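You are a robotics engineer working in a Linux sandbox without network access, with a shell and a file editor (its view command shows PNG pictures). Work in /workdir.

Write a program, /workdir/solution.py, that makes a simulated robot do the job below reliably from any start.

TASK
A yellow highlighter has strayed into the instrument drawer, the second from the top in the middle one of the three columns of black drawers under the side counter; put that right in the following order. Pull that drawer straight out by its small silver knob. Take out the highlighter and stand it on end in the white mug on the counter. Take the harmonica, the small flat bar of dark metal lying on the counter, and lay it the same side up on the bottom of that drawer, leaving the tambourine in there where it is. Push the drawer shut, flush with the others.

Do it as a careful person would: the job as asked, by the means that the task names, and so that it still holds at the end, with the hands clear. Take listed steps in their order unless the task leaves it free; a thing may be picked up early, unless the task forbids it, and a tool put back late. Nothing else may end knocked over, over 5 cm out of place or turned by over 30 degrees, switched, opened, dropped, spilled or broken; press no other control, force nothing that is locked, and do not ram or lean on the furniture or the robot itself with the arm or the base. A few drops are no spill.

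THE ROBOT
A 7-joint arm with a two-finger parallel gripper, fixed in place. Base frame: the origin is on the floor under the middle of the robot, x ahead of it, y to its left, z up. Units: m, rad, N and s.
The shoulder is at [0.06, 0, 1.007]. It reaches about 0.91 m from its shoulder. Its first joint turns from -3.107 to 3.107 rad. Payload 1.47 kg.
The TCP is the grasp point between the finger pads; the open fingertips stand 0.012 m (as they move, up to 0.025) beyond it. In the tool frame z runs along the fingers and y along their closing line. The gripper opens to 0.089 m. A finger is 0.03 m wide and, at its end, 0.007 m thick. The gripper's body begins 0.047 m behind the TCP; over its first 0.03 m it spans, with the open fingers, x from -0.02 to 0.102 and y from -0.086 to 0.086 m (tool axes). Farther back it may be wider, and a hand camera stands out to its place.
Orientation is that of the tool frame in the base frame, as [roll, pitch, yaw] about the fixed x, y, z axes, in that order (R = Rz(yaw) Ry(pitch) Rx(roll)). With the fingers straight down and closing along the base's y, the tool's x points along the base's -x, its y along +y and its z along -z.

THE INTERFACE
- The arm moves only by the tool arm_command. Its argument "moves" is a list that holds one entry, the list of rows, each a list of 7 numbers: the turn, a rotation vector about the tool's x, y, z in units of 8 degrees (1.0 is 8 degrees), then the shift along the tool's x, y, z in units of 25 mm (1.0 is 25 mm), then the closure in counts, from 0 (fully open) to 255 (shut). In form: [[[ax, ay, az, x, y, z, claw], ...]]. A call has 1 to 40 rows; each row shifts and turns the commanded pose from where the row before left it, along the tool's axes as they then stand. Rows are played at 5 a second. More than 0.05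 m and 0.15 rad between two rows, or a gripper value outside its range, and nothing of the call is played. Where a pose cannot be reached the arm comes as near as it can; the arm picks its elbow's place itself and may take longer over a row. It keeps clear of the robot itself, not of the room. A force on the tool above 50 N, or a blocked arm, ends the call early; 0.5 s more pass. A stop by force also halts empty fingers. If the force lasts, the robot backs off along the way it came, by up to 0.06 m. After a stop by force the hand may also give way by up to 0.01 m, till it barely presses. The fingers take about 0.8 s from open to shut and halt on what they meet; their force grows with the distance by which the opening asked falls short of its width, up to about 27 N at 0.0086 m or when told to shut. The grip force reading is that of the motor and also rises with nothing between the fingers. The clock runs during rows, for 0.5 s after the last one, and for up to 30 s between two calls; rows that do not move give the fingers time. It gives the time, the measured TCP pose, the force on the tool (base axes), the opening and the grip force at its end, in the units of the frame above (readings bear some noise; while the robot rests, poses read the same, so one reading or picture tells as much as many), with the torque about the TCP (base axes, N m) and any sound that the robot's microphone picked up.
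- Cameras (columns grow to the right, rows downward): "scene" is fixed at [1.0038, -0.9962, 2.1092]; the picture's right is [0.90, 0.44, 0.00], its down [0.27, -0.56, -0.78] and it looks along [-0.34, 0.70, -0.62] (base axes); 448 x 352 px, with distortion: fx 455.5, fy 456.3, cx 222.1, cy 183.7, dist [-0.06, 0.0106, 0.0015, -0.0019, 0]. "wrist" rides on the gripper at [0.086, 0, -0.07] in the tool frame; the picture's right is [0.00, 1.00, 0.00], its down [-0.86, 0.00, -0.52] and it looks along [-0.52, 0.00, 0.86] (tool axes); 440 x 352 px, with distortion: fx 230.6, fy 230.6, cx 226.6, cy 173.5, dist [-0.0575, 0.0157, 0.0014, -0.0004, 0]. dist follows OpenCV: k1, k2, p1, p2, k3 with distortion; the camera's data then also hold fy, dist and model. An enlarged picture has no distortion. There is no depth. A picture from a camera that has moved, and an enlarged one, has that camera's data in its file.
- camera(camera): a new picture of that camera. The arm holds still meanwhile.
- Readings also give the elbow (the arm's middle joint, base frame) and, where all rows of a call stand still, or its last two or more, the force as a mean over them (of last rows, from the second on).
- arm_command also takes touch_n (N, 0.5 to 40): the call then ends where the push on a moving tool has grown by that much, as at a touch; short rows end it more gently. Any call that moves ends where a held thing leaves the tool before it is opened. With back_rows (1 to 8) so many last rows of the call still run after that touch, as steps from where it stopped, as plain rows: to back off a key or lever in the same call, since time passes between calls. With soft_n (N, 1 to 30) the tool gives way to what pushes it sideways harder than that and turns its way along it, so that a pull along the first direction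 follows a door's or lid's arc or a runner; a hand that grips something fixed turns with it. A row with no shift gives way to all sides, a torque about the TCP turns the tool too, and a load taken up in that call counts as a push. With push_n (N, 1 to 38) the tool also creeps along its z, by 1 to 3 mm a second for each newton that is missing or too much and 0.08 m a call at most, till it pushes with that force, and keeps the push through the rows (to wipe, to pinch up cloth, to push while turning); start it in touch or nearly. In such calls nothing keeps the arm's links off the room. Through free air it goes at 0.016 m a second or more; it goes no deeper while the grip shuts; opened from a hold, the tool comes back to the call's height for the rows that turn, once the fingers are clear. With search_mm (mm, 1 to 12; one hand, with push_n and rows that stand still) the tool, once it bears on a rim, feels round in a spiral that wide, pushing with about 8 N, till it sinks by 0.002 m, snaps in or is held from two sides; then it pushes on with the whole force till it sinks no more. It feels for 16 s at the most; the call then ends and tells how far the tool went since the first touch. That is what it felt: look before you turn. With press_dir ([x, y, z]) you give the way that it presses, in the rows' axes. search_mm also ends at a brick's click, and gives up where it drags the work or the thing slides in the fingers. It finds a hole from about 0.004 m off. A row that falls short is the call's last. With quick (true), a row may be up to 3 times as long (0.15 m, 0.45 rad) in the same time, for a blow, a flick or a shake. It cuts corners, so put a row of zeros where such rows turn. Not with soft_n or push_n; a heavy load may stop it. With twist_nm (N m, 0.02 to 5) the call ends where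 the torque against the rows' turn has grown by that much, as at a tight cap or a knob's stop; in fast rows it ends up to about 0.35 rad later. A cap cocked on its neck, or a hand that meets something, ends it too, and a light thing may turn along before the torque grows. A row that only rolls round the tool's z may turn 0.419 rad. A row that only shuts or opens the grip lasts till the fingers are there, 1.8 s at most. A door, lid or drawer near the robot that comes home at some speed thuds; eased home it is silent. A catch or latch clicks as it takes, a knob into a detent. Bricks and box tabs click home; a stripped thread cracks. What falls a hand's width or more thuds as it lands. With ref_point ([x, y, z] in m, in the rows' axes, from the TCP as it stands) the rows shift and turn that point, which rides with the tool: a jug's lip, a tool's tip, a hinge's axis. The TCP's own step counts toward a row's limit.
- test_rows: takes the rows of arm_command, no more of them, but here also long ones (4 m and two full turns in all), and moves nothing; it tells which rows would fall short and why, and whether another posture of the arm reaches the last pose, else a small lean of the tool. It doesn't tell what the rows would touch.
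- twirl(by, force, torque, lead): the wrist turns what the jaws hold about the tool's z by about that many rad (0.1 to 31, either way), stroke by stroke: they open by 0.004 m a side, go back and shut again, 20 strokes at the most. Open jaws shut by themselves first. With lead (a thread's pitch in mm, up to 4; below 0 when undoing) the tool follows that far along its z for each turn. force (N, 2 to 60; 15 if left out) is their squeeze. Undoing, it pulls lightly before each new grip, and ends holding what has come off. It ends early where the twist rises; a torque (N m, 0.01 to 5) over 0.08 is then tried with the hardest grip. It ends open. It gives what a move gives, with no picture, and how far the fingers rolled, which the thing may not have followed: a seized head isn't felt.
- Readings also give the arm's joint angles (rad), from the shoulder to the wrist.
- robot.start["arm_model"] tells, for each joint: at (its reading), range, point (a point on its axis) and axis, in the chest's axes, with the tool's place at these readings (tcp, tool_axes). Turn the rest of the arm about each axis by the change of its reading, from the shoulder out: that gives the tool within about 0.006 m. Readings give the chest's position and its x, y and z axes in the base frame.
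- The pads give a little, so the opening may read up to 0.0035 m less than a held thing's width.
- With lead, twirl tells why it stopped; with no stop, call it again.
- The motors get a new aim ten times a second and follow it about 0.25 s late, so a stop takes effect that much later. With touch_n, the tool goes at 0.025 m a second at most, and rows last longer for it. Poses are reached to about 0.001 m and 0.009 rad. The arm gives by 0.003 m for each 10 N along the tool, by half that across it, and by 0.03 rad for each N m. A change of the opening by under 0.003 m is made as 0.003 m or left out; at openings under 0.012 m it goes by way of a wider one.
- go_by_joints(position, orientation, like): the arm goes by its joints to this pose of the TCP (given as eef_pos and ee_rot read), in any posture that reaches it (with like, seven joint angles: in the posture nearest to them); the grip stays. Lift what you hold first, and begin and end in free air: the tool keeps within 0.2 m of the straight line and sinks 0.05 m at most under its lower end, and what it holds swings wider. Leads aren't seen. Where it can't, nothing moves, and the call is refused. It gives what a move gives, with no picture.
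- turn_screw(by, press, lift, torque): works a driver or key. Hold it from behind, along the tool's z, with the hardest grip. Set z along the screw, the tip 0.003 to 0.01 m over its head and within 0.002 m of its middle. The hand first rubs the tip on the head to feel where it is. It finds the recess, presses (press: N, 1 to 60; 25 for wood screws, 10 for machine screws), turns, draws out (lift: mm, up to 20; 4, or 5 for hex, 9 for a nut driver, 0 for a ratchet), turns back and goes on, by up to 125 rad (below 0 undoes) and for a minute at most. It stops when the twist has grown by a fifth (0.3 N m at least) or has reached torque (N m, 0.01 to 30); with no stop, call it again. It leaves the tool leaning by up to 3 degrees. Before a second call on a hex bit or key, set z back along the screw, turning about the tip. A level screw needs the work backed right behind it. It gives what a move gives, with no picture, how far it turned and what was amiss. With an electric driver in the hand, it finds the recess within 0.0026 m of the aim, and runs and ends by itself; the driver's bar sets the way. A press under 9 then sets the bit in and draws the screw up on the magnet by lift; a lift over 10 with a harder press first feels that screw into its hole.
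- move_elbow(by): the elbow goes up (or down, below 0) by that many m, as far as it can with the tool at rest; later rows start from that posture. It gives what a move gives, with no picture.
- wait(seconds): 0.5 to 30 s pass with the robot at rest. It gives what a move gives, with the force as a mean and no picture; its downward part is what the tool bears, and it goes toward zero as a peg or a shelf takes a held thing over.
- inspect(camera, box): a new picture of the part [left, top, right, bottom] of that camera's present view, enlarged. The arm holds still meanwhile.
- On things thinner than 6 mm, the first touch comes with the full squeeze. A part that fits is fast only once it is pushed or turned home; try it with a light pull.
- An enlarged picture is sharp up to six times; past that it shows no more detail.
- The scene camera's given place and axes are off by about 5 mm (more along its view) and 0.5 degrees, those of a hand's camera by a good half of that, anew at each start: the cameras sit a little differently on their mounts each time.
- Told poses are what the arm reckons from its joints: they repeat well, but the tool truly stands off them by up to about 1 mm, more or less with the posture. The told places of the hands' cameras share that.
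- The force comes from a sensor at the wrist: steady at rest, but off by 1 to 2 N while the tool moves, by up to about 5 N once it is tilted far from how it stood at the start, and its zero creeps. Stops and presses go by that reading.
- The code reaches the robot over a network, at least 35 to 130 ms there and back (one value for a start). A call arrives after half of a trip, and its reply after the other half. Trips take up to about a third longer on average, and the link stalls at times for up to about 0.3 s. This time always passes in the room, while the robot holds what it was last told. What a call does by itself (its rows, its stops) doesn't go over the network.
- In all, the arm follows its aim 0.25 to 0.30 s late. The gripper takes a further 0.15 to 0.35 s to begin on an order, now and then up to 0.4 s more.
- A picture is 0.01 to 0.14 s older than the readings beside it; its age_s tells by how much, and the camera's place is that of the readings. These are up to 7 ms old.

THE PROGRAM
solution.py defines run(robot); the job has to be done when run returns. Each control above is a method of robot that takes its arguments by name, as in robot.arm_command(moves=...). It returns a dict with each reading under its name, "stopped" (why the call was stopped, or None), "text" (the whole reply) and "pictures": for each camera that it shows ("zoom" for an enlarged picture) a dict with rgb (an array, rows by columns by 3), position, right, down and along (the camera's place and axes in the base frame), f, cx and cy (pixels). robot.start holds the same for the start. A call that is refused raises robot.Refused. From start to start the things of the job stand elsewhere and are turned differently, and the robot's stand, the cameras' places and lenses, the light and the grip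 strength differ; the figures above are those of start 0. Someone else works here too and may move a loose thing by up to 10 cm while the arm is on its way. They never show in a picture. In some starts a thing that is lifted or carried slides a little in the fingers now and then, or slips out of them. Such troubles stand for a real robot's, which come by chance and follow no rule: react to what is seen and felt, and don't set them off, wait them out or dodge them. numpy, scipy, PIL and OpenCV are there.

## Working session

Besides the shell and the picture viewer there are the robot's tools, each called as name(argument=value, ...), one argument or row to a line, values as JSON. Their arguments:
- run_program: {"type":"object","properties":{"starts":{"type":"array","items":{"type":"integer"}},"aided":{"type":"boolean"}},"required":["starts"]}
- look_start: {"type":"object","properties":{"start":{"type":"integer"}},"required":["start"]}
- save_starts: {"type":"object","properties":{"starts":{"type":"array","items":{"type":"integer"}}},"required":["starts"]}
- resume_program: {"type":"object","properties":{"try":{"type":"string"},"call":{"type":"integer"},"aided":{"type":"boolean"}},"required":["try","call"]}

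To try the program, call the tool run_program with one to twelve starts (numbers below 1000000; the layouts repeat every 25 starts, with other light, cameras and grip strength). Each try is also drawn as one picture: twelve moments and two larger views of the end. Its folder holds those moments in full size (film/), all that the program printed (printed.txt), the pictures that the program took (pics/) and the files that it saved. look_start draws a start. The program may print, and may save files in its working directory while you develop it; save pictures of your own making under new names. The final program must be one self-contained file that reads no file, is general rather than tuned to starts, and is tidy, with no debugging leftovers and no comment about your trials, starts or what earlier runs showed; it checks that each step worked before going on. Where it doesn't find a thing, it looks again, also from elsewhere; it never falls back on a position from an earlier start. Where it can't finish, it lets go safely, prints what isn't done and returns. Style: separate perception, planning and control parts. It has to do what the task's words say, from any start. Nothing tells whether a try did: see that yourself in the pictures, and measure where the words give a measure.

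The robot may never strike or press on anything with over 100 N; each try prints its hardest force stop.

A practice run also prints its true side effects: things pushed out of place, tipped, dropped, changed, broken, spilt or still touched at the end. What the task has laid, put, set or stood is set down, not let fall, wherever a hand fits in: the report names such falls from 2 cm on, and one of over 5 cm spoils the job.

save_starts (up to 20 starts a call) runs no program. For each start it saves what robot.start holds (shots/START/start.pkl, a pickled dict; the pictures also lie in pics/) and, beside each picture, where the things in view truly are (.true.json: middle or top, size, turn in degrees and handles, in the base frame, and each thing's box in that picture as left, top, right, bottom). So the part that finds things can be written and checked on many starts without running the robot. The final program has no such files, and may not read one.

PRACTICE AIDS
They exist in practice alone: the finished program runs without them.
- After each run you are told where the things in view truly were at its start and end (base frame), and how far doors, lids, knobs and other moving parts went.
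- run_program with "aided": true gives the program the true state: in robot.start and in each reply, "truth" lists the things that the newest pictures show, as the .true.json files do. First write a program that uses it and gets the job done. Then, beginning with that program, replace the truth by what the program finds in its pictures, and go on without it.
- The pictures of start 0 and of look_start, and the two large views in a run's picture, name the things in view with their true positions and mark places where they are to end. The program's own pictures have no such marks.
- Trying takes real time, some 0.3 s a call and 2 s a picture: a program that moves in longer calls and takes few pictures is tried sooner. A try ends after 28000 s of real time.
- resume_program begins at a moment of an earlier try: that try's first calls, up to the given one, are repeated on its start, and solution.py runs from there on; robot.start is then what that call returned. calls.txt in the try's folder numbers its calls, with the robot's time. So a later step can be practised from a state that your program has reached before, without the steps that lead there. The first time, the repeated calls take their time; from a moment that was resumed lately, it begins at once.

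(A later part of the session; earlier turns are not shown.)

```bash
cd /workdir; cat src/p0_head.py; cat src/p2_plan.py
```

```text
"""Swap a stray highlighter in the instrument drawer for the harmonica on the counter.

The parts, in order: geometry helpers, perception, planning, control, and the job itself.

All but the last layer of control works in the cabinet frame. Its origin is on the floor under the
knob of the shut instrument drawer, x points into the cabinet, y to the left along it and z up.
The program finds that frame in its pictures; only the shapes of things are written down here.
"""
import itertools
from collections import deque
from contextlib import suppress
from dataclasses import dataclass, field, replace

import cv2
import numpy as np
from scipy import ndimage, optimize
from scipy.spatial.transform import Rotation

# Shapes of the furniture, in metres, in the cabinet frame.
COLUMN_PITCH = 0.395
KNOB_HEIGHTS = (0.753, 0.576, 0.399, 0.222)
KNOB_Z = KNOB_HEIGHTS[1]
FRONT_X = 0.023
COUNTER_Z = 0.88
COUNTER_X = (-0.02, 0.41)
FREE_COUNTER = ((-0.01, 0.04), (0.37, 0.54))  # corners of the stretch between jug and headphones
DRAWER_TRAVEL = 0.26
DRAWER_FLOOR_Z = 0.504
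DRAWER_HALF_WIDTH = 0.173
DRAWER_INSIDE_X = (0.053, 0.35)  # when shut
OPEN_SPACE = ((-0.3, -0.05, 0.8), (-0.1, 0.35, 1.08))  # corners of the free air before the counter
COUNTER_THINGS = (  # boxes round what stands beside that stretch, as spans along x, y and z
    ((0.0, 0.155), (-0.12, 0.035), (COUNTER_Z, 1.04)),  # water jug
    ((-0.01, 0.4), (-0.7, -0.13), (COUNTER_Z, 1.02)),  # mixer
    ((0.21, 0.4), (-0.15, 0.06), (COUNTER_Z, 1.25)),  # lamp
    ((0.07, 0.3), (0.58, 0.8), (COUNTER_Z, 0.95)),  # headphones
    ((0.26, 0.38), (0.49, 0.61), (COUNTER_Z, 0.9)),  # foot of the microphone's boom
)

# Shapes of the loose things.
MUG_RADIUS, MUG_WALL, MUG_HEIGHT, MUG_FLOOR = 0.039, 0.004, 0.095, 0.008
MUG_HANDLE_REACH = 0.077
HARMONICA_SIZE = (0.102, 0.028, 0.021)
HIGHLIGHTER_SIZE = (0.1225, 0.016, 0.016)
TAMBOURINE_RADIUS, TAMBOURINE_HEIGHT = 0.104, 0.048

# The hand.
FULL_OPENING = 0.0889
PAD_HALF_WIDTH = 0.016
HAND_CAMERA = np.array([0.086, 0, -0.07])
RELEASE_PLAY = 0.016  # how far the fingers open beyond a thing that they let go

X, Y, Z = np.eye(3)


class Trouble(Exception):
    """A step cannot be done, or did not work."""


class Slip(Trouble):
    """What the hand held has left it."""


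@dataclass
class Bar:
    """A long thing that lies on a level surface."""
    centre: np.ndarray
    yaw: float
    size: tuple

    @property
    def ground(self):
        return self.centre[2] - self.size[2] / 2

    @property
    def frame(self):
        return pose(self.centre, turn(Z, self.yaw))


@dataclass
class Mug:
    foot: np.ndarray  # the middle of its base
    handle_yaw: float


# ======================================================================================
# Geometry
# ======================================================================================

def unit(v):
    v = np.asarray(v, float)
    return v / np.linalg.norm(v, axis=-1, keepdims=True)


def level(angle):
    """The level unit vector at this angle from x."""
    return np.array([np.cos(angle), np.sin(angle), 0.0])


def turn(axis, angle):
    return Rotation.from_rotvec(np.asarray(axis, float) * angle).as_matrix()


def pose(position, axes=np.eye(3)):
    result = np.eye(4)
    result[:3, :3], result[:3, 3] = axes, position
    return result


def shifted(frame, by):
    return pose(frame[:3, 3] + by, frame[:3, :3])


def apply(frame, points):
    return np.asarray(points, float) @ frame[:3, :3].T + frame[:3, 3]


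def gap_between(first, second):
    """How far apart two poses are: (distance, angle)."""
    change = np.linalg.inv(first) @ second
    return np.linalg.norm(change[:3, 3]), Rotation.from_matrix(change[:3, :3]).magnitude()


def hand_axes(heading, lean):
    """Fingers leaning from straight down toward a heading, closing level; the camera trails."""
    z = level(heading) * np.sin(lean) - Z * np.cos(lean)
    y = np.cross(Z, level(heading))
    return np.column_stack([np.cross(y, z), y, z])


def poses_between(start, end, step, swing):
    """Poses on the straight way from start (left out) to end, at most step and swing apart."""
    rotation = Rotation.from_matrix(start[:3, :3].T @ end[:3, :3]).as_rotvec()
    shift = end[:3, 3] - start[:3, 3]
    count = int(np.ceil(max(np.linalg.norm(shift) / step, np.linalg.norm(rotation) / swing, 1)))
    return [pose(start[:3, 3] + shift * t, start[:3, :3] @ turn(rotation, t))
            for t in np.arange(1, count + 1) / count]


# ======================================================================================
# Planning
# ======================================================================================

def ball_chain(start, end, radius, spacing=None):
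    """Balls (x, y, z, radius) that fill a rod."""
    start, end = np.asarray(start, float), np.asarray(end, float)
    count = 1 + int(np.ceil(np.linalg.norm(end - start) / (spacing or radius)))
    return [(*point, radius) for point in np.linspace(start, end, count)]


def fingertip_reach(opening):
    """How far the fingertips stand beyond the TCP; the fingers swing on links."""
    return np.interp(opening, (0, 0.019, 0.037, 0.054, 0.072, 0.089),
                     (0.0237, 0.0247, 0.0242, 0.0222, 0.018, 0.012))


def finger_balls(opening):
    """The two fingers with their links, as balls in the tool frame."""
    tip, half = fingertip_reach(opening), opening / 2
    link_y = np.interp(opening, (0, 0.037, 0.089), (0.046, 0.063, 0.080))
    link_z = np.interp(opening, (0, 0.037, 0.089), (-0.044, -0.050, -0.068))
    balls = []
    for side in (-1, 1):
        for x in (-0.0125, 0.0125):
            y = side * (half + 0.0035)
            balls += ball_chain((x, y, tip - 0.0035), (x, y, tip - 0.037), 0.0036, 0.009)
        y = side * (half + 0.007)
        balls += ball_chain((0, y, tip - 0.014), (0, y, tip - 0.036), 0.008)
        knuckle = (0, side * (half + 0.011), tip - 0.047)
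        balls += [(x, *knuckle[1:], 0.008) for x in (-0.008, 0.008)]
        balls += ball_chain(knuckle, (0, side * link_y, link_z), 0.009, 0.012)[1:]
    return np.array(balls)


def palm_balls():
    """The gripper's body, the block on its back and the camera, as balls in the tool frame."""
    balls = ball_chain((0, -0.034, -0.066), (0, 0.034, -0.066), 0.0245)
    balls += ball_chain((0, -0.025, -0.095), (0, 0.025, -0.095), 0.031)
    balls += ball_chain((0, -0.014, -0.132), (0, 0.014, -0.132), 0.037)
    balls += [(0, 0, -0.168, 0.041), (0, -0.042, -0.165, 0.012)]
    balls += [(-0.04, 0, z, 0.022) for z in (-0.094, -0.11)]
    balls += [(0.093, 0, -0.083, 0.02)] + ball_chain((0.045, 0, -0.118), (0.07, 0, -0.1), 0.01, 0.013)
    return np.array(balls)


class Kinematics:
    """The arm's joints and the balls that cover its links; works on many postures at once."""

    # (joint that carries it, from, to, radius), in the chest's axes with all joints at zero
    LINKS = (
        (1, (0.06, 0.087, 0.0), (0.06, 0.087, 0.11), 0.053),
        (2, (0.06, 0.0, 0.12), (0.06, 0.0, 0.22), 0.052),
        (2, (0.08, 0.0, 0.26), (0.1125, 0.0, 0.293), 0.053),
        (3, (0.1125, -0.08, 0.293), (0.035, -0.08, 0.38), 0.05),
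        (3, (0.035, -0.03, 0.39), (0.035, 0.0, 0.48), 0.048),
        (4, (0.035, -0.015, 0.52), (0.035, -0.065, 0.575), 0.046),
        (4, (0.035, -0.065, 0.61), (0.035, -0.06, 0.6355), 0.044),
        (5, (0.035, 0.0, 0.6355), (-0.041, 0.0, 0.6355), 0.046),
        (5, (-0.041, 0.0, 0.66), (-0.041, 0.0, 0.69), 0.043),
        (5, (0.0, 0.0, 0.675), (0.0, 0.0, 0.675), 0.035),
    )

    def __init__(self, start):
        model = start["arm_model"]
        self.low, self.high = np.array(model["range"]).T
        self.chest = pose(start["chest position"])
        axes, points, undo = [], [], np.eye(4)
        for axis, point, angle in zip(unit(model["axis"]), np.array(model["point"]), model["at"]):
            axes.append(undo[:3, :3] @ axis)
            points.append(apply(undo, point))
            back = turn(axis, -angle)
            undo = undo @ pose(point - back @ point, back)
        self.axes, self.points = np.array(axes), np.array(points)
        self.crosses = np.array([np.cross(np.eye(3), axis) for axis in self.axes])
        tool_axes = Rotation.from_matrix(np.array(model["tool_axes"]).T).as_matrix()
        self.tool = undo @ pose(model["tcp"], tool_axes)
        balls = [(joint, ball) for joint, *rod in self.LINKS for ball in ball_chain(*rod)]
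        self.ball_joints = np.array([joint for joint, _ in balls])
        self.balls = np.array([ball for _, ball in balls])
        self.place_base(np.eye(4))

    def place_base(self, base):
        """Says where the robot's base frame lies in the working frame."""
        self.base = base
        self.root = base @ self.chest

    def links(self, postures):
        angles = np.atleast_2d(postures)[:, :, None, None]
        rotations = (np.eye(3) + np.sin(angles) * self.crosses
                     + (1 - np.cos(angles)) * (self.crosses @ self.crosses))
        frames = np.zeros((len(angles), 7, 4, 4))
        frames[..., :3, :3], frames[..., 3, 3] = rotations, 1
        frames[..., :3, 3] = self.points - np.einsum("njab,jb->nja", rotations, self.points)
        frames[:, 0] = self.root @ frames[:, 0]
        for joint in range(1, 7):
            frames[:, joint] = frames[:, joint - 1] @ frames[:, joint]
        return frames

    def tcp(self, postures):
        return self.links(postures)[:, 6] @ self.tool

    def solve(self, targets, seeds, rounds=30):
        """The postures nearest the seeds that reach the targets, and which of them do."""
        postures = np.array(np.atleast_2d(seeds), float)
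        for _ in range(rounds + 1):
            frames = self.links(postures)
            tool = frames[:, 6] @ self.tool
            rotation = targets[..., :3, :3] @ tool[:, :3, :3].transpose(0, 2, 1)
            error = np.hstack([targets[..., :3, 3] - tool[:, :3, 3],
                               0.3 * Rotation.from_matrix(rotation).as_rotvec()])
            reached = np.linalg.norm(error, axis=1) < 3e-4
            if reached.all():
                break
            axes = np.einsum("njab,jb->nja", frames[..., :3, :3], self.axes)
            points = np.einsum("njab,jb->nja", frames[..., :3, :3], self.points) + frames[..., :3, 3]
            jacobian = np.concatenate([np.cross(axes, tool[:, None, :3, 3] - points), 0.3 * axes], 2)
            gram = jacobian.transpose(0, 2, 1) @ jacobian + 2e-4 * np.eye(6)
            step = (jacobian @ np.linalg.solve(gram, error[..., None]))[..., 0]
            step /= np.maximum(1, np.abs(step).max(1, keepdims=True) / 0.4)
            postures = np.clip(postures + step * ~reached[:, None], self.low, self.high)
        return postures, reached


class Solids:
    """A set of upright boxes, rods and upright rings that tells how far points are from it."""

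    def __init__(self, boxes=(), rods=(), rings=()):
        self.boxes, self.rods, self.rings = list(boxes), list(rods), list(rings)

    def __add__(self, other):
        return Solids(self.boxes + other.boxes, self.rods + other.rods, self.rings + other.rings)

    def padded(self, by):
        return Solids([(centre, half + by, yaw) for centre, half, yaw in self.boxes],
                      [(start, end, radius + by) for start, end, radius in self.rods],
                      [(centre, radius, wall + by, height + by) for centre, radius, wall, height in self.rings])

    @staticmethod
    def box(xs, ys, zs):
        spans = np.array([xs, ys, zs], float)
        return Solids(boxes=[(spans.mean(1), np.ptp(spans, axis=1) / 2, 0.0)])

    @staticmethod
    def turned_box(centre, size, yaw):
        return Solids(boxes=[(np.asarray(centre, float), np.asarray(size) / 2, yaw)])

    @staticmethod
    def rod(radius, *points):
        points = np.array(points, float)
        return Solids(rods=[(a, b, radius) for a, b in zip(points, points[1:])])

    @staticmethod
    def ring(centre, radii, zs):
        middle = np.array([centre[0], centre[1], np.mean(zs)])
        return Solids(rings=[(middle, np.mean(radii), np.ptp(radii) / 2, np.ptp(zs) / 2)])

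    def distance(self, points):
        x, y, z = np.moveaxis(np.asarray(points, np.float32), -1, 0).copy()
        nearest = np.full(x.shape, np.inf, np.float32)

        def meet(*overs):
            outside = np.sqrt(sum(np.maximum(over, 0) ** 2 for over in overs))
            np.minimum(nearest, outside + np.minimum(np.maximum.reduce(overs), 0), out=nearest)

        for centre, half, yaw in self.boxes:
            (cx, cy, cz), (hx, hy, hz) = centre.tolist(), half.tolist()
            u, v = x - cx, y - cy
            if yaw:
                cos, sin = float(np.cos(yaw)), float(np.sin(yaw))
                u, v = cos * u + sin * v, cos * v - sin * u
            meet(np.abs(u) - hx, np.abs(v) - hy, np.abs(z - cz) - hz)
        for centre, radius, half_wall, half_height in self.rings:
            cx, cy, cz = centre.tolist()
            meet(np.abs(np.hypot(x - cx, y - cy) - float(radius)) - float(half_wall),
                 np.abs(z - cz) - float(half_height))
        for start, end, radius in self.rods:
            (ax, ay, az), (dx, dy, dz) = start.tolist(), (end - start).tolist()
            u, v, w = x - ax, y - ay, z - az
            t = np.clip((u * dx + v * dy + w * dz) / (dx * dx + dy * dy + dz * dz), 0, 1)
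            gap = np.sqrt((u - t * dx) ** 2 + (v - t * dy) ** 2 + (w - t * dz) ** 2) - float(radius)
            np.minimum(nearest, gap, out=nearest)
        return nearest


def stand_solids():
    """The robot's plate, column and camera mast, in the base frame."""
    return (Solids.box((-0.15, 0.17), (-0.145, 0.215), (0.685, 0.74))
            + Solids.rod(0.1, (0, 0, 0), (0, 0, 0.62))
            + Solids.rod(0.032, (-0.095, 0.16, 0.74), (-0.09, 0.18, 1.45))
            + Solids.rod(0.085, (-0.06, 0.17, 1.5), (-0.05, 0.19, 1.52)))


def furniture_solids():
    """The cabinet, the walls and what stands and hangs by the counter's free stretch."""
    boom_foot, boom_top, boom_knee = (0.315, 0.549, 0.9), (0.226, 0.441, 1.508), (0.011, 0.09, 1.213)
    solids = (Solids.box((FRONT_X, 1), (-1.5, 0.6), (0, COUNTER_Z))
              + Solids.box((COUNTER_X[0], 1), (-1.5, 1), (COUNTER_Z - 0.036, COUNTER_Z))
              + Solids.box((COUNTER_X[1], 1), (-2, 2), (0, 3))
              + Solids.box((-2, 2), (0.81, 2), (0, 3))
              + Solids.ring((0.076, -0.035), (0, 0.07), (1.04, 1.145))  # neck of the jug
              + Solids.rod(0.02, boom_foot, boom_top, boom_knee)
              + Solids.rod(0.028, boom_knee, (-0.03, -0.14, 1.285))
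              + Solids.rod(0.018, boom_knee, (-0.025, -0.055, 1.2), (-0.11, -0.26, 1.24))
              + Solids.rod(0.075, (-0.035, -0.19, 1.2), (-0.04, -0.22, 1.38)))  # microphone
    for spans in COUNTER_THINGS:
        solids += Solids.box(*spans)
    for y, z in itertools.product((-COLUMN_PITCH, 0, COLUMN_PITCH), KNOB_HEIGHTS[:3]):
        if (y, z) != (0, KNOB_Z):
< truncated lines 349-569 >
...   return ((np.hypot(along, across - self.WRIST_OFFSET) < self.ARM_STRETCH)
                & (setting.room.distance(wrists) > 0.046 + self.LINK_MARGIN))

    def hand_fits(self, ways, setting):
        """The ways in which the hand touches nothing, the tight ones made dearer, the best first.

        The room at the sides is judged a little higher up, where the ground does not count.
        """
        if not ways:
            return []
        corners = np.array([way.chain for way in ways]).reshape(-1, 4, 4)
        good = self.wrist_fits(corners, setting)
        good[good] = self.hand_room(corners[good], setting) > 0
        fitting = []
        for way in itertools.compress(ways, good.reshape(len(ways), -1).all(1)):
            poses = np.array(way.chain[:1] + [between for start, end in zip(way.chain, way.chain[1:])
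                                              for between in poses_between(start, end, 0.012, 0.1)])
            raised = pose(Z * (0.012 + self.LOAD_MARGIN * bool(setting.load))) @ poses
            beside = self.hand_room(raised, setting, self.LOAD_MARGIN).min()
            if beside > 0 and self.hand_room(poses, setting).min() > 0:
                tightness = 3 * max(0, 1 - beside / 0.012) ** 2
                fitting.append(replace(way, cost=way.cost + tightness))
        return sorted(fitting, key=lambda way: way.cost)

    def choices(self, ways, setting, near, wanted=None, enough=10):
        """(way, posture to begin it in) for the wanted ways that the arm can go, the best first."""
        found, count = [], 0
        for way in itertools.islice(filter(wanted, self.hand_fits(ways, setting)), 150):
            postures = self.postures_for(way.chain, setting, near)[:6]
            found += [(way.cost + cost, way, posture) for cost, posture in postures]
            count += bool(postures)
            if count >= enough or (found and way.cost > min(cost for cost, _, _ in found)):
                break
        return [(way, posture) for _, way, posture in sorted(found, key=lambda entry: entry[0])]

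    def transit_spare(self, start, goals, setting):
        """The room that postures have to spare on a route; less is asked for near its two ends."""
        arm = self.kinematics
        ends = np.concatenate([arm.tcp(start), goals])
        marks = np.array([(0, 0, 0), (0.09, 0, -0.08), (0, 0, -0.15)])
        end_marks = marks @ ends[:, :3, :3].transpose(0, 2, 1) + ends[:, None, :3, 3]
        floors = np.zeros(len(ends))
        floors[0] = min(0, self.room(start, setting)[0]) - 0.001

        def spare(postures):
            tools = arm.tcp(postures)
            now = marks @ tools[:, :3, :3].transpose(0, 2, 1) + tools[:, None, :3, 3]
            away = np.linalg.norm(now[:, None] - end_marks, axis=-1).max(2)
            needed = np.minimum(self.TRANSIT_MARGIN, (floors + 0.15 * away).min(1))
            return self.room(postures, setting) - needed

        return spare

    def route(self, start, choices, setting, transit, places=None):
        """Clear straight moves to the beginning of one of the chosen ways, as (way, poses), or None.

        The setting holds for the way, transit for getting there. The tool passes near the places,
        if some are given.
        """
        spare = self.transit_spare(start, np.array([way.chain[0] for way, _ in choices]), transit)
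        plans = [(0, 0.0)] if places is None else []
        for looseness in (0.3, 0.6, 1.0, 1.0, 1.4):
            plans += [(stops, looseness) for stops in ((1, 2, 3) if places is None else (len(places),))]
        best = (np.inf, None)
        for number, (stops, looseness) in enumerate(plans):
            best = min(best, self.try_routes(start, choices, setting, spare, places, stops, looseness),
                       key=lambda entry: entry[0])
            if best[0] < choices[0][0].cost + 1.5 + 0.6 * number:
                break
        return best[1]

    def try_routes(self, start, choices, setting, spare, places, stops, looseness):
        """Sends a swarm of routes from stop to stop, breeding the clear ones; gives (cost, the best)."""
        arm, noise = self.kinematics, self.random.normal
        count = 80 if stops else len(choices)
        picks = np.arange(count) % len(choices)
        chains = np.array([way.chain for way, _ in choices])
        goals = np.array([posture for _, posture in choices])
        postures, costs = np.tile(start, (count, 1)), np.zeros(count)
        paths = np.zeros((count, 0, 4, 4))
        for stop in range(stops + 1):
            if stop == stops:
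                targets = chains[picks, 0]
            else:
                pace = np.minimum(1, np.exp(noise(0, 0.6 * looseness, (count, 7))) / (stops - stop + 1))
                targets = arm.tcp(postures + pace * (goals[picks] - postures)
                                  + noise(0, 0.35 * looseness, (count, 7)))
                if places is None:
                    pull = self.random.uniform(0, looseness, (count, 1)).clip(0, 1)
                    targets[:, :3, 3] += pull * (self.random.uniform(*OPEN_SPACE, (count, 3)) - targets[:, :3, 3])
                else:
                    targets[:, :3, 3] = places[stop] + noise(0, 0.02 * looseness, (count, 3))
            moved, cost = self.follow(postures, targets, spare)
            costs = costs + 0.4 * cost + 0.1 * np.linalg.norm(moved - postures, axis=1)
            postures, paths = moved, np.concatenate([paths, targets[:, None]], 1)
            kept = np.flatnonzero(np.isfinite(costs))
            if not len(kept):
                return np.inf, None
            if stop < stops:
                kept = np.resize(kept[np.argsort(costs[kept])][:count // 2], count)
            postures, costs, paths, picks = postures[kept], costs[kept], paths[kept], picks[kept]
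        costs += self.follow_chain(postures, chains[picks], setting) + [choices[pick][0].cost for pick in picks]
        best = np.argmin(costs)
        return costs[best], ((choices[picks[best]][0], list(paths[best])) if costs[best] < np.inf else None)

    def still_clear(self, posture, poses, way, setting, transit):
        """Whether the rest of a route, and the way after it, can be gone from this posture."""
        spare = self.transit_spare(posture, np.array(way.chain[:1]), transit)
        for target in poses:
            posture, cost = self.follow(posture, target, lambda moved: spare(moved) + 0.005)
            if cost[0] == np.inf:
                return False
        return self.follow_chain(posture, way.chain, setting)[0] < np.inf

    def onward(self, posture, ways, setting):
        """The best of the ways that begin close by and can be gone from this posture, or None."""
        here = self.kinematics.tcp(posture)[0]
        close = []
        for way in ways:
            distance, angle = gap_between(here, way.chain[0])
            if distance < 0.03 and angle < 0.3:
                close.append(replace(way, cost=way.cost + 30 * distance + 5 * angle))
        return next((way for way in self.hand_fits(close, setting)
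                     if self.follow_chain(posture, way.chain, setting)[0] < np.inf), None)


@dataclass(frozen=True)
class Surface:
    """A level place where bars lie."""
    area: tuple  # two opposite corners
    ground: float
    looks: tuple  # where to view it from, as the arguments of look_ways
    lay_area: tuple
    lay_turns: int  # how many headings a bar may be laid in
    lay_from: float  # the height that a bar is lowered from


COUNTER = Surface(FREE_COUNTER, COUNTER_Z,
                  (((0.14, 0.27, 0.9), 0.2, 0.7, 0.38), ((0.14, 0.25, 0.9), -0.8, 0.7, 0.36),
                   ((0.16, 0.3, 0.9), -0.3, 0.35, 0.36), ((0.2, 0.38, 0.9), 0.7, 0.6, 0.36),
                   ((0.08, 0.15, 0.9), -1.4, 0.6, 0.33), ((0.27, 0.22, 0.9), -0.3, 0.9, 0.38)),
                  ((0.06, 0.18), (0.165, 0.45)), 8, 0.06)
DRAWER = Surface(((-0.2, -0.165), (0.08, 0.165)), DRAWER_FLOOR_Z,
                 (((-0.085, 0.05, 0.504), 0, 0.4, 0.33), ((-0.085, 0.05, 0.504), np.pi, 0.08, 0.33),
                  ((0.0, 0.05, 0.504), 0, 0.6, 0.3), ((-0.1, -0.08, 0.504), -1.5, 0.3, 0.3),
                  ((-0.1, 0.08, 0.504), 1.5, 0.3, 0.3)),
                 ((-0.17, -0.135), (-0.02, 0.135)), 4, 0.15)


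def surface_under(tool):
    return COUNTER if tool[2, 3] > COUNTER_Z and tool[0, 3] > -0.1 else DRAWER


def carry_places(start, end):
    """Places on the way between drawer and counter that keep a load over one of the two, or None."""
    if start[2, 3] < COUNTER_Z < end[2, 3]:
        return np.array([(-0.14, 0.11, 0.78), (-0.14, 0.14, 0.95), (-0.07, 0.17, 1.1)])
    if end[2, 3] < COUNTER_Z < start[2, 3]:
        return np.array([(-0.05, 0.17, 1.0), (-0.12, 0.14, 0.96), (-0.12, 0.11, 0.8)])
    return None


def front_ways():
    """Poses in the open from which the hand camera sees the grid of knobs."""
    return [Way([pose((x, y, 0.9), hand_axes(0, lean))], 10 * np.hypot(x + 0.25, y - 0.02) + 3 * abs(lean - 0.5))
            for x, y, lean in itertools.product((-0.25, -0.2), (0.02, -0.06, 0.1), (0.5, 0.3))]


def look_ways(target, heading, slant, distance):
    """Poses from which the hand camera sees a target above the fingers, best from the given side.

    The slant is the angle of the line of sight from straight down.
    """
    sight = unit((-0.37, 0, 0.93))
    ways = []
    for swing, tilt, stretch in itertools.product((0, -0.25, 0.25, -0.5, 0.5, -0.9, 0.9),
                                                  (0, -0.15, 0.15, 0.3, 0.5), (1, 0.85, 1.2)):
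        axes = hand_axes(heading + swing, slant + tilt - np.arctan2(-sight[0], sight[2]))
        place = target - axes @ (HAND_CAMERA + sight * distance * stretch)
        ways.append(Way([pose(place, axes)], 2 * abs(swing) + 3 * abs(tilt) + 3 * abs(stretch - 1)))
    return ways


def knob_ways(knob, travel, leans):
    """Ways to take the knob from its sides and slide it along x: before, on, slid, off.

    Their detail is the fingers' lean.
    """
    ways = []
    for lean in leans:
        axes = hand_axes(0, lean)
        grasp = pose(knob - axes[:, 2] * 0.013 + axes[:, 0] * 0.003, axes)
        slid, back = shifted(grasp, X * travel), -axes[:, 2] * 0.06
        ways.append(Way([shifted(grasp, back), grasp, slid, shifted(slid, back)], abs(lean - 0.8), lean))
    return ways


def grasp_ways(bar, skew, holds):
    """Ways down to a lying bar, to take it by its sides; their detail is its frame in the tool frame.

    A hold is (lean, place, cost): the fingers lean along the bar, and the pads take it so far from its
    middle, both away from the camera. A hand that comes askew turns the bar square as it shuts.
    """
    ways = []
    for heading, twist, (lean, along, cost) in itertools.product((bar.yaw, bar.yaw + np.pi), {-skew, skew}, holds):
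        pinch, ahead = bar.centre + level(heading) * along, level(heading + twist)
        rise = 0.0015 + fingertip_reach(bar.size[1]) * np.cos(lean) + PAD_HALF_WIDTH * abs(np.sin(lean))
        rise -= bar.size[2] / 2
        grasp = pose(pinch + rise * (Z - ahead * np.tan(lean)), hand_axes(heading + twist, lean))
        square = Bar(pinch - ahead * along, bar.yaw + twist, bar.size)
        ways.append(Way([shifted(grasp, -grasp[:3, 2] * 0.07 + Z * 0.01), grasp], cost,
                        np.linalg.inv(grasp) @ square.frame))
    return ways


# Holds on a bar's middle, best upright; and on the highlighter's end, leaning toward its other end.
MIDDLE_HOLDS = [(lean, along, 2.5 * abs(lean) + 50 * abs(along))
                for lean in np.linspace(-1, 1, 11) for along in (0, -0.015, 0.015, -0.03, 0.03)]
END_HOLDS = [(side * lean, side * (inset - HIGHLIGHTER_SIZE[0] / 2),
              3 * abs(lean - 0.15) + 60 * (inset - 0.016) + (side > 0))
             for side in (-1, 1) for lean in (0.05, 0.1, 0.15, 0.2) for inset in (0.016, 0.02)]
GRASP_STYLES = ((0, 0.02), (0, 0.01), (0.35, 0.032), (0.6, 0.047))  # (skew, play between the fingers)


def mug_ways(mug, held):
    """Ways to stand the held highlighter in the mug: a look at it, over it, and nearly down in it.

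    Their detail is the tool's pose when the highlighter stands.
    """
    if held[:3, 0] @ held[:3, 3] < 0:
        held = held @ pose((0, 0, 0), turn(Z, np.pi))  # so that its x points to the free end
    centre = mug.foot + Z * (MUG_FLOOR + HIGHLIGHTER_SIZE[0] / 2)
    ways = []
    for heading in np.radians(np.arange(-120, 61, 12)):
        stand = pose(centre, np.column_stack([-Z, level(heading - np.pi / 2), -level(heading)])) @ np.linalg.inv(held)
        over = shifted(stand, Z * (MUG_HEIGHT - MUG_FLOOR + 0.022))
        camera_below = stand[2, 0] < 0
        for (lean, back), short in itertools.product(((0.65, 0.04), (0.8, 0.07)), (0.003, 0.009, 0.015)):
            axes = hand_axes(heading, lean) if camera_below else hand_axes(heading + np.pi, 0.4 - lean)
            look = pose(mug.foot + Z * (over[2, 3] - COUNTER_Z) - level(heading) * back, axes)
            ways.append(Way([look, over, shifted(stand, Z * short)],
                            0.2 * abs(heading + 0.3) + (lean - 0.65) + 300 * (short - 0.003), stand))
    return ways


def lay_ways(load, surface):
    """Ways to lay a held bar down, best near the middle of a surface; their detail is the lying bar."""
    size, middle = load.kind.size, np.mean(surface.lay_area, axis=0)
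    ways = []
    for x, y, yaw in grid(*spots_in(surface.lay_area, 0.015), np.arange(0, 1, 1 / surface.lay_turns) * 2 * np.pi):
        bar = Bar(np.array([x, y, surface.ground + size[2] / 2]), yaw, size)
        lay = bar.frame @ np.linalg.inv(load.held)
        ways.append(Way([shifted(lay, Z * surface.lay_from), shifted(lay, Z * 0.003)],
                        2 * abs(x - middle[0]) + 0.5 * abs(y - middle[1]), bar))
    return ways


class Errand:
    """A bar that is to go somewhere. Tells which holds on it serve for that, and where it offers one."""

    def __init__(self, planner, world, kind, holds, final_ways):
        self.planner, self.world, self.kind, self.holds, self.final_ways = planner, world, kind, holds, final_ways
        self.verdicts = {}

    def can_go(self, ways, setting, wanted=None):
        return bool(self.planner.choices(ways, setting, np.zeros(7), wanted, enough=1))

    def serves(self, grasp):
        """Whether the bar can be brought to its goal after this way of taking it."""
        key = (grasp.detail.round(3) + 0.0).tobytes()
        if key not in self.verdicts:
            load = Load(self.kind, grasp.detail)
            self.verdicts[key] = self.can_go(self.final_ways(load), self.world.setting_for(load))
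        return self.verdicts[key]

    def offers_hold(self, lay):
        """Whether the bar can be taken in a way that serves after this way of laying it down."""
        setting = Setting(self.world.solids(), self.kind.size[1] + 0.04)
        return self.can_go(grasp_ways(lay.detail, 0, self.holds), setting, self.serves)
```

```bash
cd /workdir; sed -n 205,435p src/p2_plan.py
```

```text
              + Solids.rod(0.075, (-0.035, -0.19, 1.2), (-0.04, -0.22, 1.38)))  # microphone
    for spans in COUNTER_THINGS:
        solids += Solids.box(*spans)
    for y, z in itertools.product((-COLUMN_PITCH, 0, COLUMN_PITCH), KNOB_HEIGHTS[:3]):
        if (y, z) != (0, KNOB_Z):
            solids += Solids.rod(0.009, (0, y, z), (FRONT_X, y, z))
    return solids


def drawer_solids(out):
    """The knob, front, sides and bottom of the instrument drawer when it is out so far."""
    front, inside, bottom, rim = FRONT_X - out, DRAWER_INSIDE_X[0] - out, 0.488, 0.634
    solids = (Solids.rod(0.009, (-out, 0, KNOB_Z), (front, 0, KNOB_Z))
              + Solids.box((front, front + 0.019), (-0.197, 0.197), (bottom, 0.664))
              + Solids.box((front, inside), (-0.19, 0.19), (bottom, rim))
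              + Solids.box((front, 0.3), (-0.19, 0.19), (bottom, DRAWER_FLOOR_Z)))
    for side in (-1, 1):
        solids += Solids.box((front, 0.3), (side * DRAWER_HALF_WIDTH, side * 0.19), (bottom, rim))
    return solids


def mug_solids(mug):
    """The mug's wall and handle, a little enlarged."""
    heights = (COUNTER_Z, COUNTER_Z + MUG_HEIGHT + 0.001)
    length = MUG_HANDLE_REACH + 0.004 - MUG_RADIUS
    middle = mug.foot + level(mug.handle_yaw) * (MUG_RADIUS + length / 2) + Z * 0.05
    return (Solids.ring(mug.foot, (MUG_RADIUS - MUG_WALL - 0.003, MUG_RADIUS + 0.003), heights)
            + Solids.turned_box(middle, (length, 0.024, 0.08), mug.handle_yaw))


@dataclass
class World:
    """What is known of the things that move. Where one is not known, all of its room is kept off."""
    out: float = 0.0  # how far the drawer is out
    mug: Mug = None
    mug_filled: bool = False
    tambourine: np.ndarray = None
    bars: dict = field(default_factory=dict)  # the lying bars by their kind

    @property
    def mug_top(self):
        return COUNTER_Z + (MUG_FLOOR + HIGHLIGHTER_SIZE[0] if self.mug_filled else MUG_HEIGHT) + 0.004

    def counter_room(self):
        """All the room that the mug may take up, wherever it stands."""
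        return Solids.box(*np.transpose(FREE_COUNTER), (COUNTER_Z, self.mug_top))

    def solids(self, with_drawer=True):
        solids = furniture_solids() + (mug_solids(self.mug) if self.mug else self.counter_room())
        if self.mug and self.mug_filled:
            solids += Solids.ring(self.mug.foot, (0, 0.045), (COUNTER_Z + 0.02, self.mug_top))
        for bar in self.bars.values():
            solids += Solids.turned_box(bar.centre, np.add(bar.size, (0.006, 0.006, 0)), bar.yaw)
        if not with_drawer:
            return solids
        heights = (DRAWER_FLOOR_Z, DRAWER_FLOOR_Z + TAMBOURINE_HEIGHT + 0.002)
        if self.tambourine is None:
            solids += Solids.box((DRAWER_INSIDE_X[0] - self.out, 0.3), (-0.19, 0.19), heights)
        else:
            solids += Solids.ring(self.tambourine, (0, TAMBOURINE_RADIUS + 0.004), heights)
        return solids + drawer_solids(self.out)

    def setting_for(self, load):
        """The setting for putting a load down, with room for the fingers to let go."""
        others = {kind: bar for kind, bar in self.bars.items() if kind is not load.kind}
        return Setting(replace(self, bars=others).solids(), load.kind.size[1] + RELEASE_PLAY, load)


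@dataclass
class Load:
    """A bar in the hand."""
    kind: Kind
    held: np.ndarray  # its frame in the tool frame

    def balls(self):
        length, width, height = self.kind.size
        radius, spread = height / 2, (width - height) / 2
        balls = np.array([ball for y in {-spread, spread} for ball in ball_chain(
            (radius - length / 2, y, 0), (length / 2 - radius, y, 0), radius, 1.5 * radius)])
        return np.column_stack([apply(self.held, balls[:, :3]), balls[:, 3]])


@dataclass
class Setting:
    """What a move has to keep clear of, and the state of the hand while it is made."""
    room: Solids
    opening: float
    load: Load = None


@dataclass
class Way:
    """One way to do a step: straight moves through a chain of poses, and how little it is liked."""
    chain: list
    cost: float = 0.0
    detail: object = None


class Planner:
    """Chooses postures and routes that keep the whole arm off the room and off itself."""

    LINK_MARGIN, PALM_MARGIN, LOAD_MARGIN = 0.012, 0.003, 0.01
    SELF_MARGIN, TRANSIT_MARGIN = 0.02, 0.018
    LIMIT_MARGIN = 0.12
    WRIST_BACK, WRIST_OFFSET, ARM_STRETCH = 0.247, 0.076, 0.649

    def __init__(self, kinematics):
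        self.kinematics = kinematics
        self.stand = stand_solids()
        self.trunk = Solids.rod(0.062, (0.06, 0, 0.76), (0.06, 0, 1.0))
        self.palm = palm_balls()
        self.random = np.random.default_rng(0)

    def hand_balls(self, setting, load_margin=0):
        parts = [self.palm + (0, 0, 0, self.PALM_MARGIN), finger_balls(setting.opening)]
        return np.vstack(parts + [setting.load.balls() + (0, 0, 0, load_margin)] if setting.load else parts)

    def hand_room(self, tools, setting, load_margin=0):
        """The least gap between the hand and the room, for each pose of the tool."""
        balls = self.hand_balls(setting, load_margin)
        tools = np.asarray(tools)
        centres = balls[:, :3] @ tools[:, :3, :3].transpose(0, 2, 1) + tools[:, None, :3, 3]
        return (setting.room.distance(centres) - balls[:, 3]).min(1)

    def arm_room(self, postures, setting):
        """The least gap, beyond the margins, of the links to the room and of the robot to itself."""
        arm = self.kinematics
        frames = arm.links(postures)
        carriers = frames[:, arm.ball_joints]
        links = np.einsum("nkab,kb->nka", carriers[..., :3, :3], arm.balls[:, :3]) + carriers[..., :3, 3]
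        gap = (setting.room.distance(links) - arm.balls[:, 3]).min(1) - self.LINK_MARGIN

        hand = self.hand_balls(setting)
        hand = np.vstack([hand[:len(self.palm)], hand[len(self.palm)::4] + (0, 0, 0, 0.008)])
        tools = frames[:, 6] @ arm.tool
        hand_centres = hand[:, :3] @ tools[:, :3, :3].transpose(0, 2, 1) + tools[:, None, :3, 3]
        centres = np.concatenate([links, hand_centres], 1)
        radii = np.concatenate([arm.balls[:, 3], hand[:, 3]])
        joints = np.concatenate([arm.ball_joints, np.full(len(hand), 6)])
        in_base = apply(np.linalg.inv(arm.base), centres)
        own = (self.stand.distance(in_base) - radii).min(1)
        own = np.minimum(own, (self.trunk.distance(in_base[:, joints > 2]) - radii[joints > 2]).min(1))
        for near, far, allowance in ((joints <= 2, joints >= 4, 0), (joints == 4, joints == 6, 0.015)):
            apart = np.linalg.norm(centres[:, near, None] - centres[:, None, far], axis=-1)
            own = np.minimum(own, (apart - radii[near, None] - radii[far]).min((1, 2)) + allowance)
        return np.minimum(gap, own - self.SELF_MARGIN)

    def room(self, postures, setting):
        return np.minimum(self.arm_room(postures, setting),
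                          self.hand_room(self.kinematics.tcp(postures), setting))

    def seeds(self, target, count):
        """Postures with the elbow up, spread round the bearing of a target."""
        place = apply(np.linalg.inv(self.kinematics.root), target[:3, 3])
        seeds = self.random.uniform((-1.6, -0.9, -1.6, 0.5, -3, -1, -3), (1.6, 1.5, 1.6, 2.4, 3, 2.4, 3),
                                    (count, 7))
        seeds[:, 0] += np.arctan2(place[1], place[0] - 0.06)
        return np.clip(seeds, self.kinematics.low, self.kinematics.high)

    def strain(self, postures):
        """How awkward postures are: near a joint's end, stretched out, or with the elbow down."""
        arm = self.kinematics
        spare = np.minimum(postures - arm.low, arm.high - postures)
        cost = (np.maximum(0, 1 - spare / 0.45) ** 2).sum(1)
        cost += 10.0 * (spare.min(1) < self.LIMIT_MARGIN)
        cost += np.maximum(0, 1 - (postures[:, 3] - 0.4) / 0.35) ** 2
        return cost + 0.15 * np.maximum(0, np.abs(postures[:, 2]) - 0.9) ** 2

    def follow(self, postures, targets, spare):
        """Plays a straight move from each posture to its target, the way the arm does.

        spare(postures) tells how much room they have beyond what they need. Gives the last
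        postures and a cost for each move, which is infinite where it is blocked or out of reach.
        """
        postures = np.array(np.atleast_2d(postures))
        starts = self.kinematics.tcp(postures)
        shifts = targets[..., :3, 3] - starts[:, :3, 3]
        turns = Rotation.from_matrix(targets[..., :3, :3] @ starts[:, :3, :3].transpose(0, 2, 1)).as_rotvec()
        counts = np.ceil(np.maximum(np.linalg.norm(shifts, axis=1) / 0.03,
                                    np.linalg.norm(turns, axis=1) / 0.12) + 1e-9)
        costs = np.zeros(len(postures))
        for row in itertools.count(1):
            live = np.flatnonzero((row <= counts) & np.isfinite(costs))
            if not len(live):
                return postures, costs
            share, aims = row / counts[live, None], starts[live]
            aims[:, :3, 3] += share * shifts[live]
            aims[:, :3, :3] = Rotation.from_rotvec(share * turns[live]).as_matrix() @ aims[:, :3, :3]
            moved, reached = self.kinematics.solve(aims, postures[live], 8)
            room, strain = spare(moved), self.strain(moved)
            good = (reached & (np.abs(moved - postures[live]).max(1) < 0.4) & (room > 0)
                    & (strain < np.maximum(10, self.strain(postures[live]))))
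            cost = strain + 2 * np.maximum(0, 1 - room / 0.03) ** 2
            costs[live] = np.where(good, np.maximum(costs[live], cost), np.inf)
            postures[live] = moved

    def follow_chain(self, postures, chains, setting):
        """The cost of going on from each posture through its chain, with the hand's room left out."""
        postures, costs = np.array(np.atleast_2d(postures)), np.zeros(len(np.atleast_2d(postures)))
        chains = np.broadcast_to(chains, (len(postures), *np.shape(chains)[-3:]))
        for corner in range(chains.shape[1]):
            live = np.isfinite(costs)
            if live.any():
                postures[live], cost = self.follow(postures[live], chains[live, corner],
                                                   lambda moved: self.arm_room(moved, setting))
                costs[live] = np.maximum(costs[live], cost)
        return costs

    def postures_for(self, chain, setting, near, count=60):
        """Postures to begin a chain of straight moves in, as (cost, posture), the best first."""
        seeds = np.vstack([near, self.seeds(chain[0], count)])
        postures, reached = self.kinematics.solve(chain[0], seeds)
        postures = postures[reached]
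        if not len(postures):
            return []
        costs = self.follow_chain(postures, chain, setting) + 0.15 * np.linalg.norm(postures - near, axis=1)
        return [(costs[i], postures[i]) for i in np.argsort(costs) if costs[i] < 10]

    def wrist_fits(self, tools, setting):
        """A quick test for each pose of the tool: the wrist is in reach and clear of the room."""
        tools = np.asarray(tools)
        wrists = tools[:, :3, 3] - self.WRIST_BACK * tools[:, :3, 2]
        offsets = wrists - apply(self.kinematics.root, self.kinematics.points[1])
        along = np.einsum("na,na->n", offsets, tools[:, :3, 2])
        across = np.sqrt(np.maximum(0, (offsets ** 2).sum(1) - along ** 2))
        return ((np.hypot(along, across - self.WRIST_OFFSET) < self.ARM_STRETCH)
                & (setting.room.distance(wrists) > 0.046 + self.LINK_MARGIN))

    def hand_fits(self, ways, setting):
        """The ways in which the hand touches nothing, the tight ones made dearer, the best first.
```

```bash
cd /workdir; cat src/p3_control.py
```

```text
# ======================================================================================
# Control
# ======================================================================================

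class Arm:
    """Moves the arm and reads its senses, all in the cabinet frame."""

    TURN_UNIT, SHIFT_UNIT, ROWS_PER_CALL = np.radians(8), 0.025, 40
    EMPTY = 0.007  # shut fingers that are closer than this hold nothing

    def __init__(self, robot):
        self.robot = robot
        self.kinematics = Kinematics(robot.start)
        self.reading = robot.start
        self.claw = 0
        self.load = None

    @property
    def base(self):
        return self.kinematics.base

    @property
    def tool(self):
        axes = Rotation.from_euler("xyz", self.reading["ee_rot"]).as_matrix()
        return self.base @ pose(self.reading["eef_pos"], axes)

    @property
    def posture(self):
        return np.array(self.reading["joint angles"])

    @property
    def force(self):
        return self.base[:3, :3] @ self.reading["force"]

    @property
    def opening(self):
        return self.reading["width"]

    def play(self, rows, **options):
        """Plays rows; tells why the arm stopped early, if it did. Raises Slip where the load is lost."""
        for first in range(0, len(rows), self.ROWS_PER_CALL):
            part = [[float(value) for value in row] for row in rows[first:first + self.ROWS_PER_CALL]]
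            self.reading = self.robot.arm_command(moves=[part], **options)
            trace(self, self.reading)  #DEV
            stopped = self.reading["stopped"]
            if stopped and self.load and self.opening < self.load.kind.size[1] - 0.003:
                self.reading = self.robot.wait(seconds=1)
            if self.load and self.opening < self.EMPTY:
                kind, self.load = self.load.kind, None
                raise Slip(f"the {kind.name} slipped from the fingers")
            if stopped:
                return stopped
        return None

    def glide(self, *targets, step=0.025, swing=0.1, **options):
        """Moves the tool straight through the targets; tells why it stopped early, if it did."""
        rows, here = [], self.tool
        for target in targets:
            for there in poses_between(here, target, step, swing):
                change = np.linalg.inv(here) @ there
                rotation = Rotation.from_matrix(change[:3, :3]).as_rotvec()
                rows.append([*rotation / self.TURN_UNIT, *change[:3, 3] / self.SHIFT_UNIT, self.claw])
                here = there
        return self.play(rows, **options)

    def feel(self, target, touch, step=0.005):
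        """Moves slowly toward a target; tells whether something stopped the tool twice at one place."""
        last = None
        for _ in range(6):
            if not self.glide(target, step=step, touch_n=touch):
                return False
            if last is not None and gap_between(last, self.tool)[0] < 0.002:
                break
            last, step = self.tool, min(step, 0.0015)
        return True

    def set_opening(self, opening):
        claw = int(round(255 * np.clip(1 - opening / FULL_OPENING, 0, 1)))
        if claw != self.claw:
            self.claw = claw
            self.play([[0, 0, 0, 0, 0, 0, claw]])

    def grip(self, width):
        """Shuts the fingers; tells whether they hold something of this width."""
        self.set_opening(0)
        return abs(self.opening - width) < 0.0045

    def release(self):
        width, self.load = self.opening, None
        self.set_opening(width + RELEASE_PLAY)


class Eyes:
    """Takes pictures with the hand camera and turns them into views."""

    def __init__(self, arm):
        self.arm = arm
        self.picture = arm.robot.start["pictures"]["wrist"]
        self.mount = np.linalg.inv(arm.tool) @ self.camera_pose(self.picture)
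        self.offset = np.zeros(3)

    @staticmethod
    def camera_pose(picture):
        return pose(picture["position"], np.column_stack([picture["right"], picture["down"], picture["along"]]))

    def snap(self):
        reply = self.arm.robot.camera(camera="wrist")
        keep(self.arm, reply, self)  #DEV
        self.picture = reply["pictures"]["wrist"]

    def look(self):
        self.snap()
        return self.view()

    def view(self, picture=None):
        """The newest picture in the cabinet frame, with the fingers and their load left out."""
        tool = self.arm.tool
        view = View(picture or self.picture, self.arm.base, tool[:3, :3] @ self.offset)
        parts = np.split(finger_balls(self.arm.opening), 2) + ([self.arm.load.balls()] if self.arm.load else [])
        for balls in parts:
            view.hide_balls(np.column_stack([apply(tool, balls[:, :3]), balls[:, 3] + 0.002]))
        return view

    def hand_view(self):
        """The newest picture in the tool frame."""
        return View(self.picture, self.mount @ np.linalg.inv(self.camera_pose(self.picture)), self.offset)

    def zoom(self, point, reach):
        """An enlarged view that reaches so far round a point."""
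        view = self.view()
        middle, half = view.pixels(point), np.array([1.25, 1]) * reach / view.pixel_size(point)
        box = (*np.clip(middle - half, 0, view.size - 20), *np.clip(middle + half, 20, view.size))
        reply = self.arm.robot.inspect(camera="wrist", box=[int(side) for side in box])
        keep(self.arm, reply, self)  #DEV
        return self.view(reply["pictures"]["zoom"])

    def calibrate(self):
        """Finds where the camera truly sits from the newest picture, which shows wide-open fingers."""
        self.offset = self.offset + camera_offset([self.hand_view()])


class Pilot:
    """Takes the arm along planned routes, and plans again where it strays from one."""

    def __init__(self, arm, world):
        self.arm, self.world = arm, world
        self.planner = Planner(arm.kinematics)

    def setting(self):
        return Setting(self.world.solids(), self.arm.opening, self.arm.load)

    def choices(self, ways, setting, **options):
        return self.planner.choices(ways, setting, self.arm.posture, **options)

    def reach(self, ways, setting=None, transit=None, **options):
        """Goes to the beginning of the best of some ways and gives that way; None if it gets to none.

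        The setting holds on the way itself, transit for getting there; both default to how things are.
        """
        setting = setting or self.setting()
        return self.go(self.choices(ways, setting, **options), setting, transit)

    def go(self, choices, setting, transit=None):
        log('go', len(choices), sys._getframe(1).f_code.co_name, sys._getframe(2).f_code.co_name)  #DEV
        if not choices:
            return None
        arm, planner = self.arm, self.planner
        transit = transit or self.setting()
        wary = replace(transit, room=transit.room + self.world.counter_room())
        if planner.room(np.array([arm.posture, choices[0][1]]), wary).min() > 0.005:
            transit = wary
        places = carry_places(arm.tool, choices[0][0].chain[0]) if arm.load else None
        for _ in range(6):
            route = places is not None and planner.route(arm.posture, choices, setting, transit, places)
            route, places = route or planner.route(arm.posture, choices, setting, transit), None
            log(' route', route and (len(route[1]), round(route[0].cost, 2)), 'cpu', round(time.process_time(), 1))  #DEV
            if not route:
                break
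            way, poses = route
            while not arm.glide(poses.pop(0)) and planner.still_clear(arm.posture, poses, way, setting, transit):
                if not poses:
                    return way
        return None

    def onward(self, ways, setting):
        return self.planner.onward(self.arm.posture, ways, setting)
```

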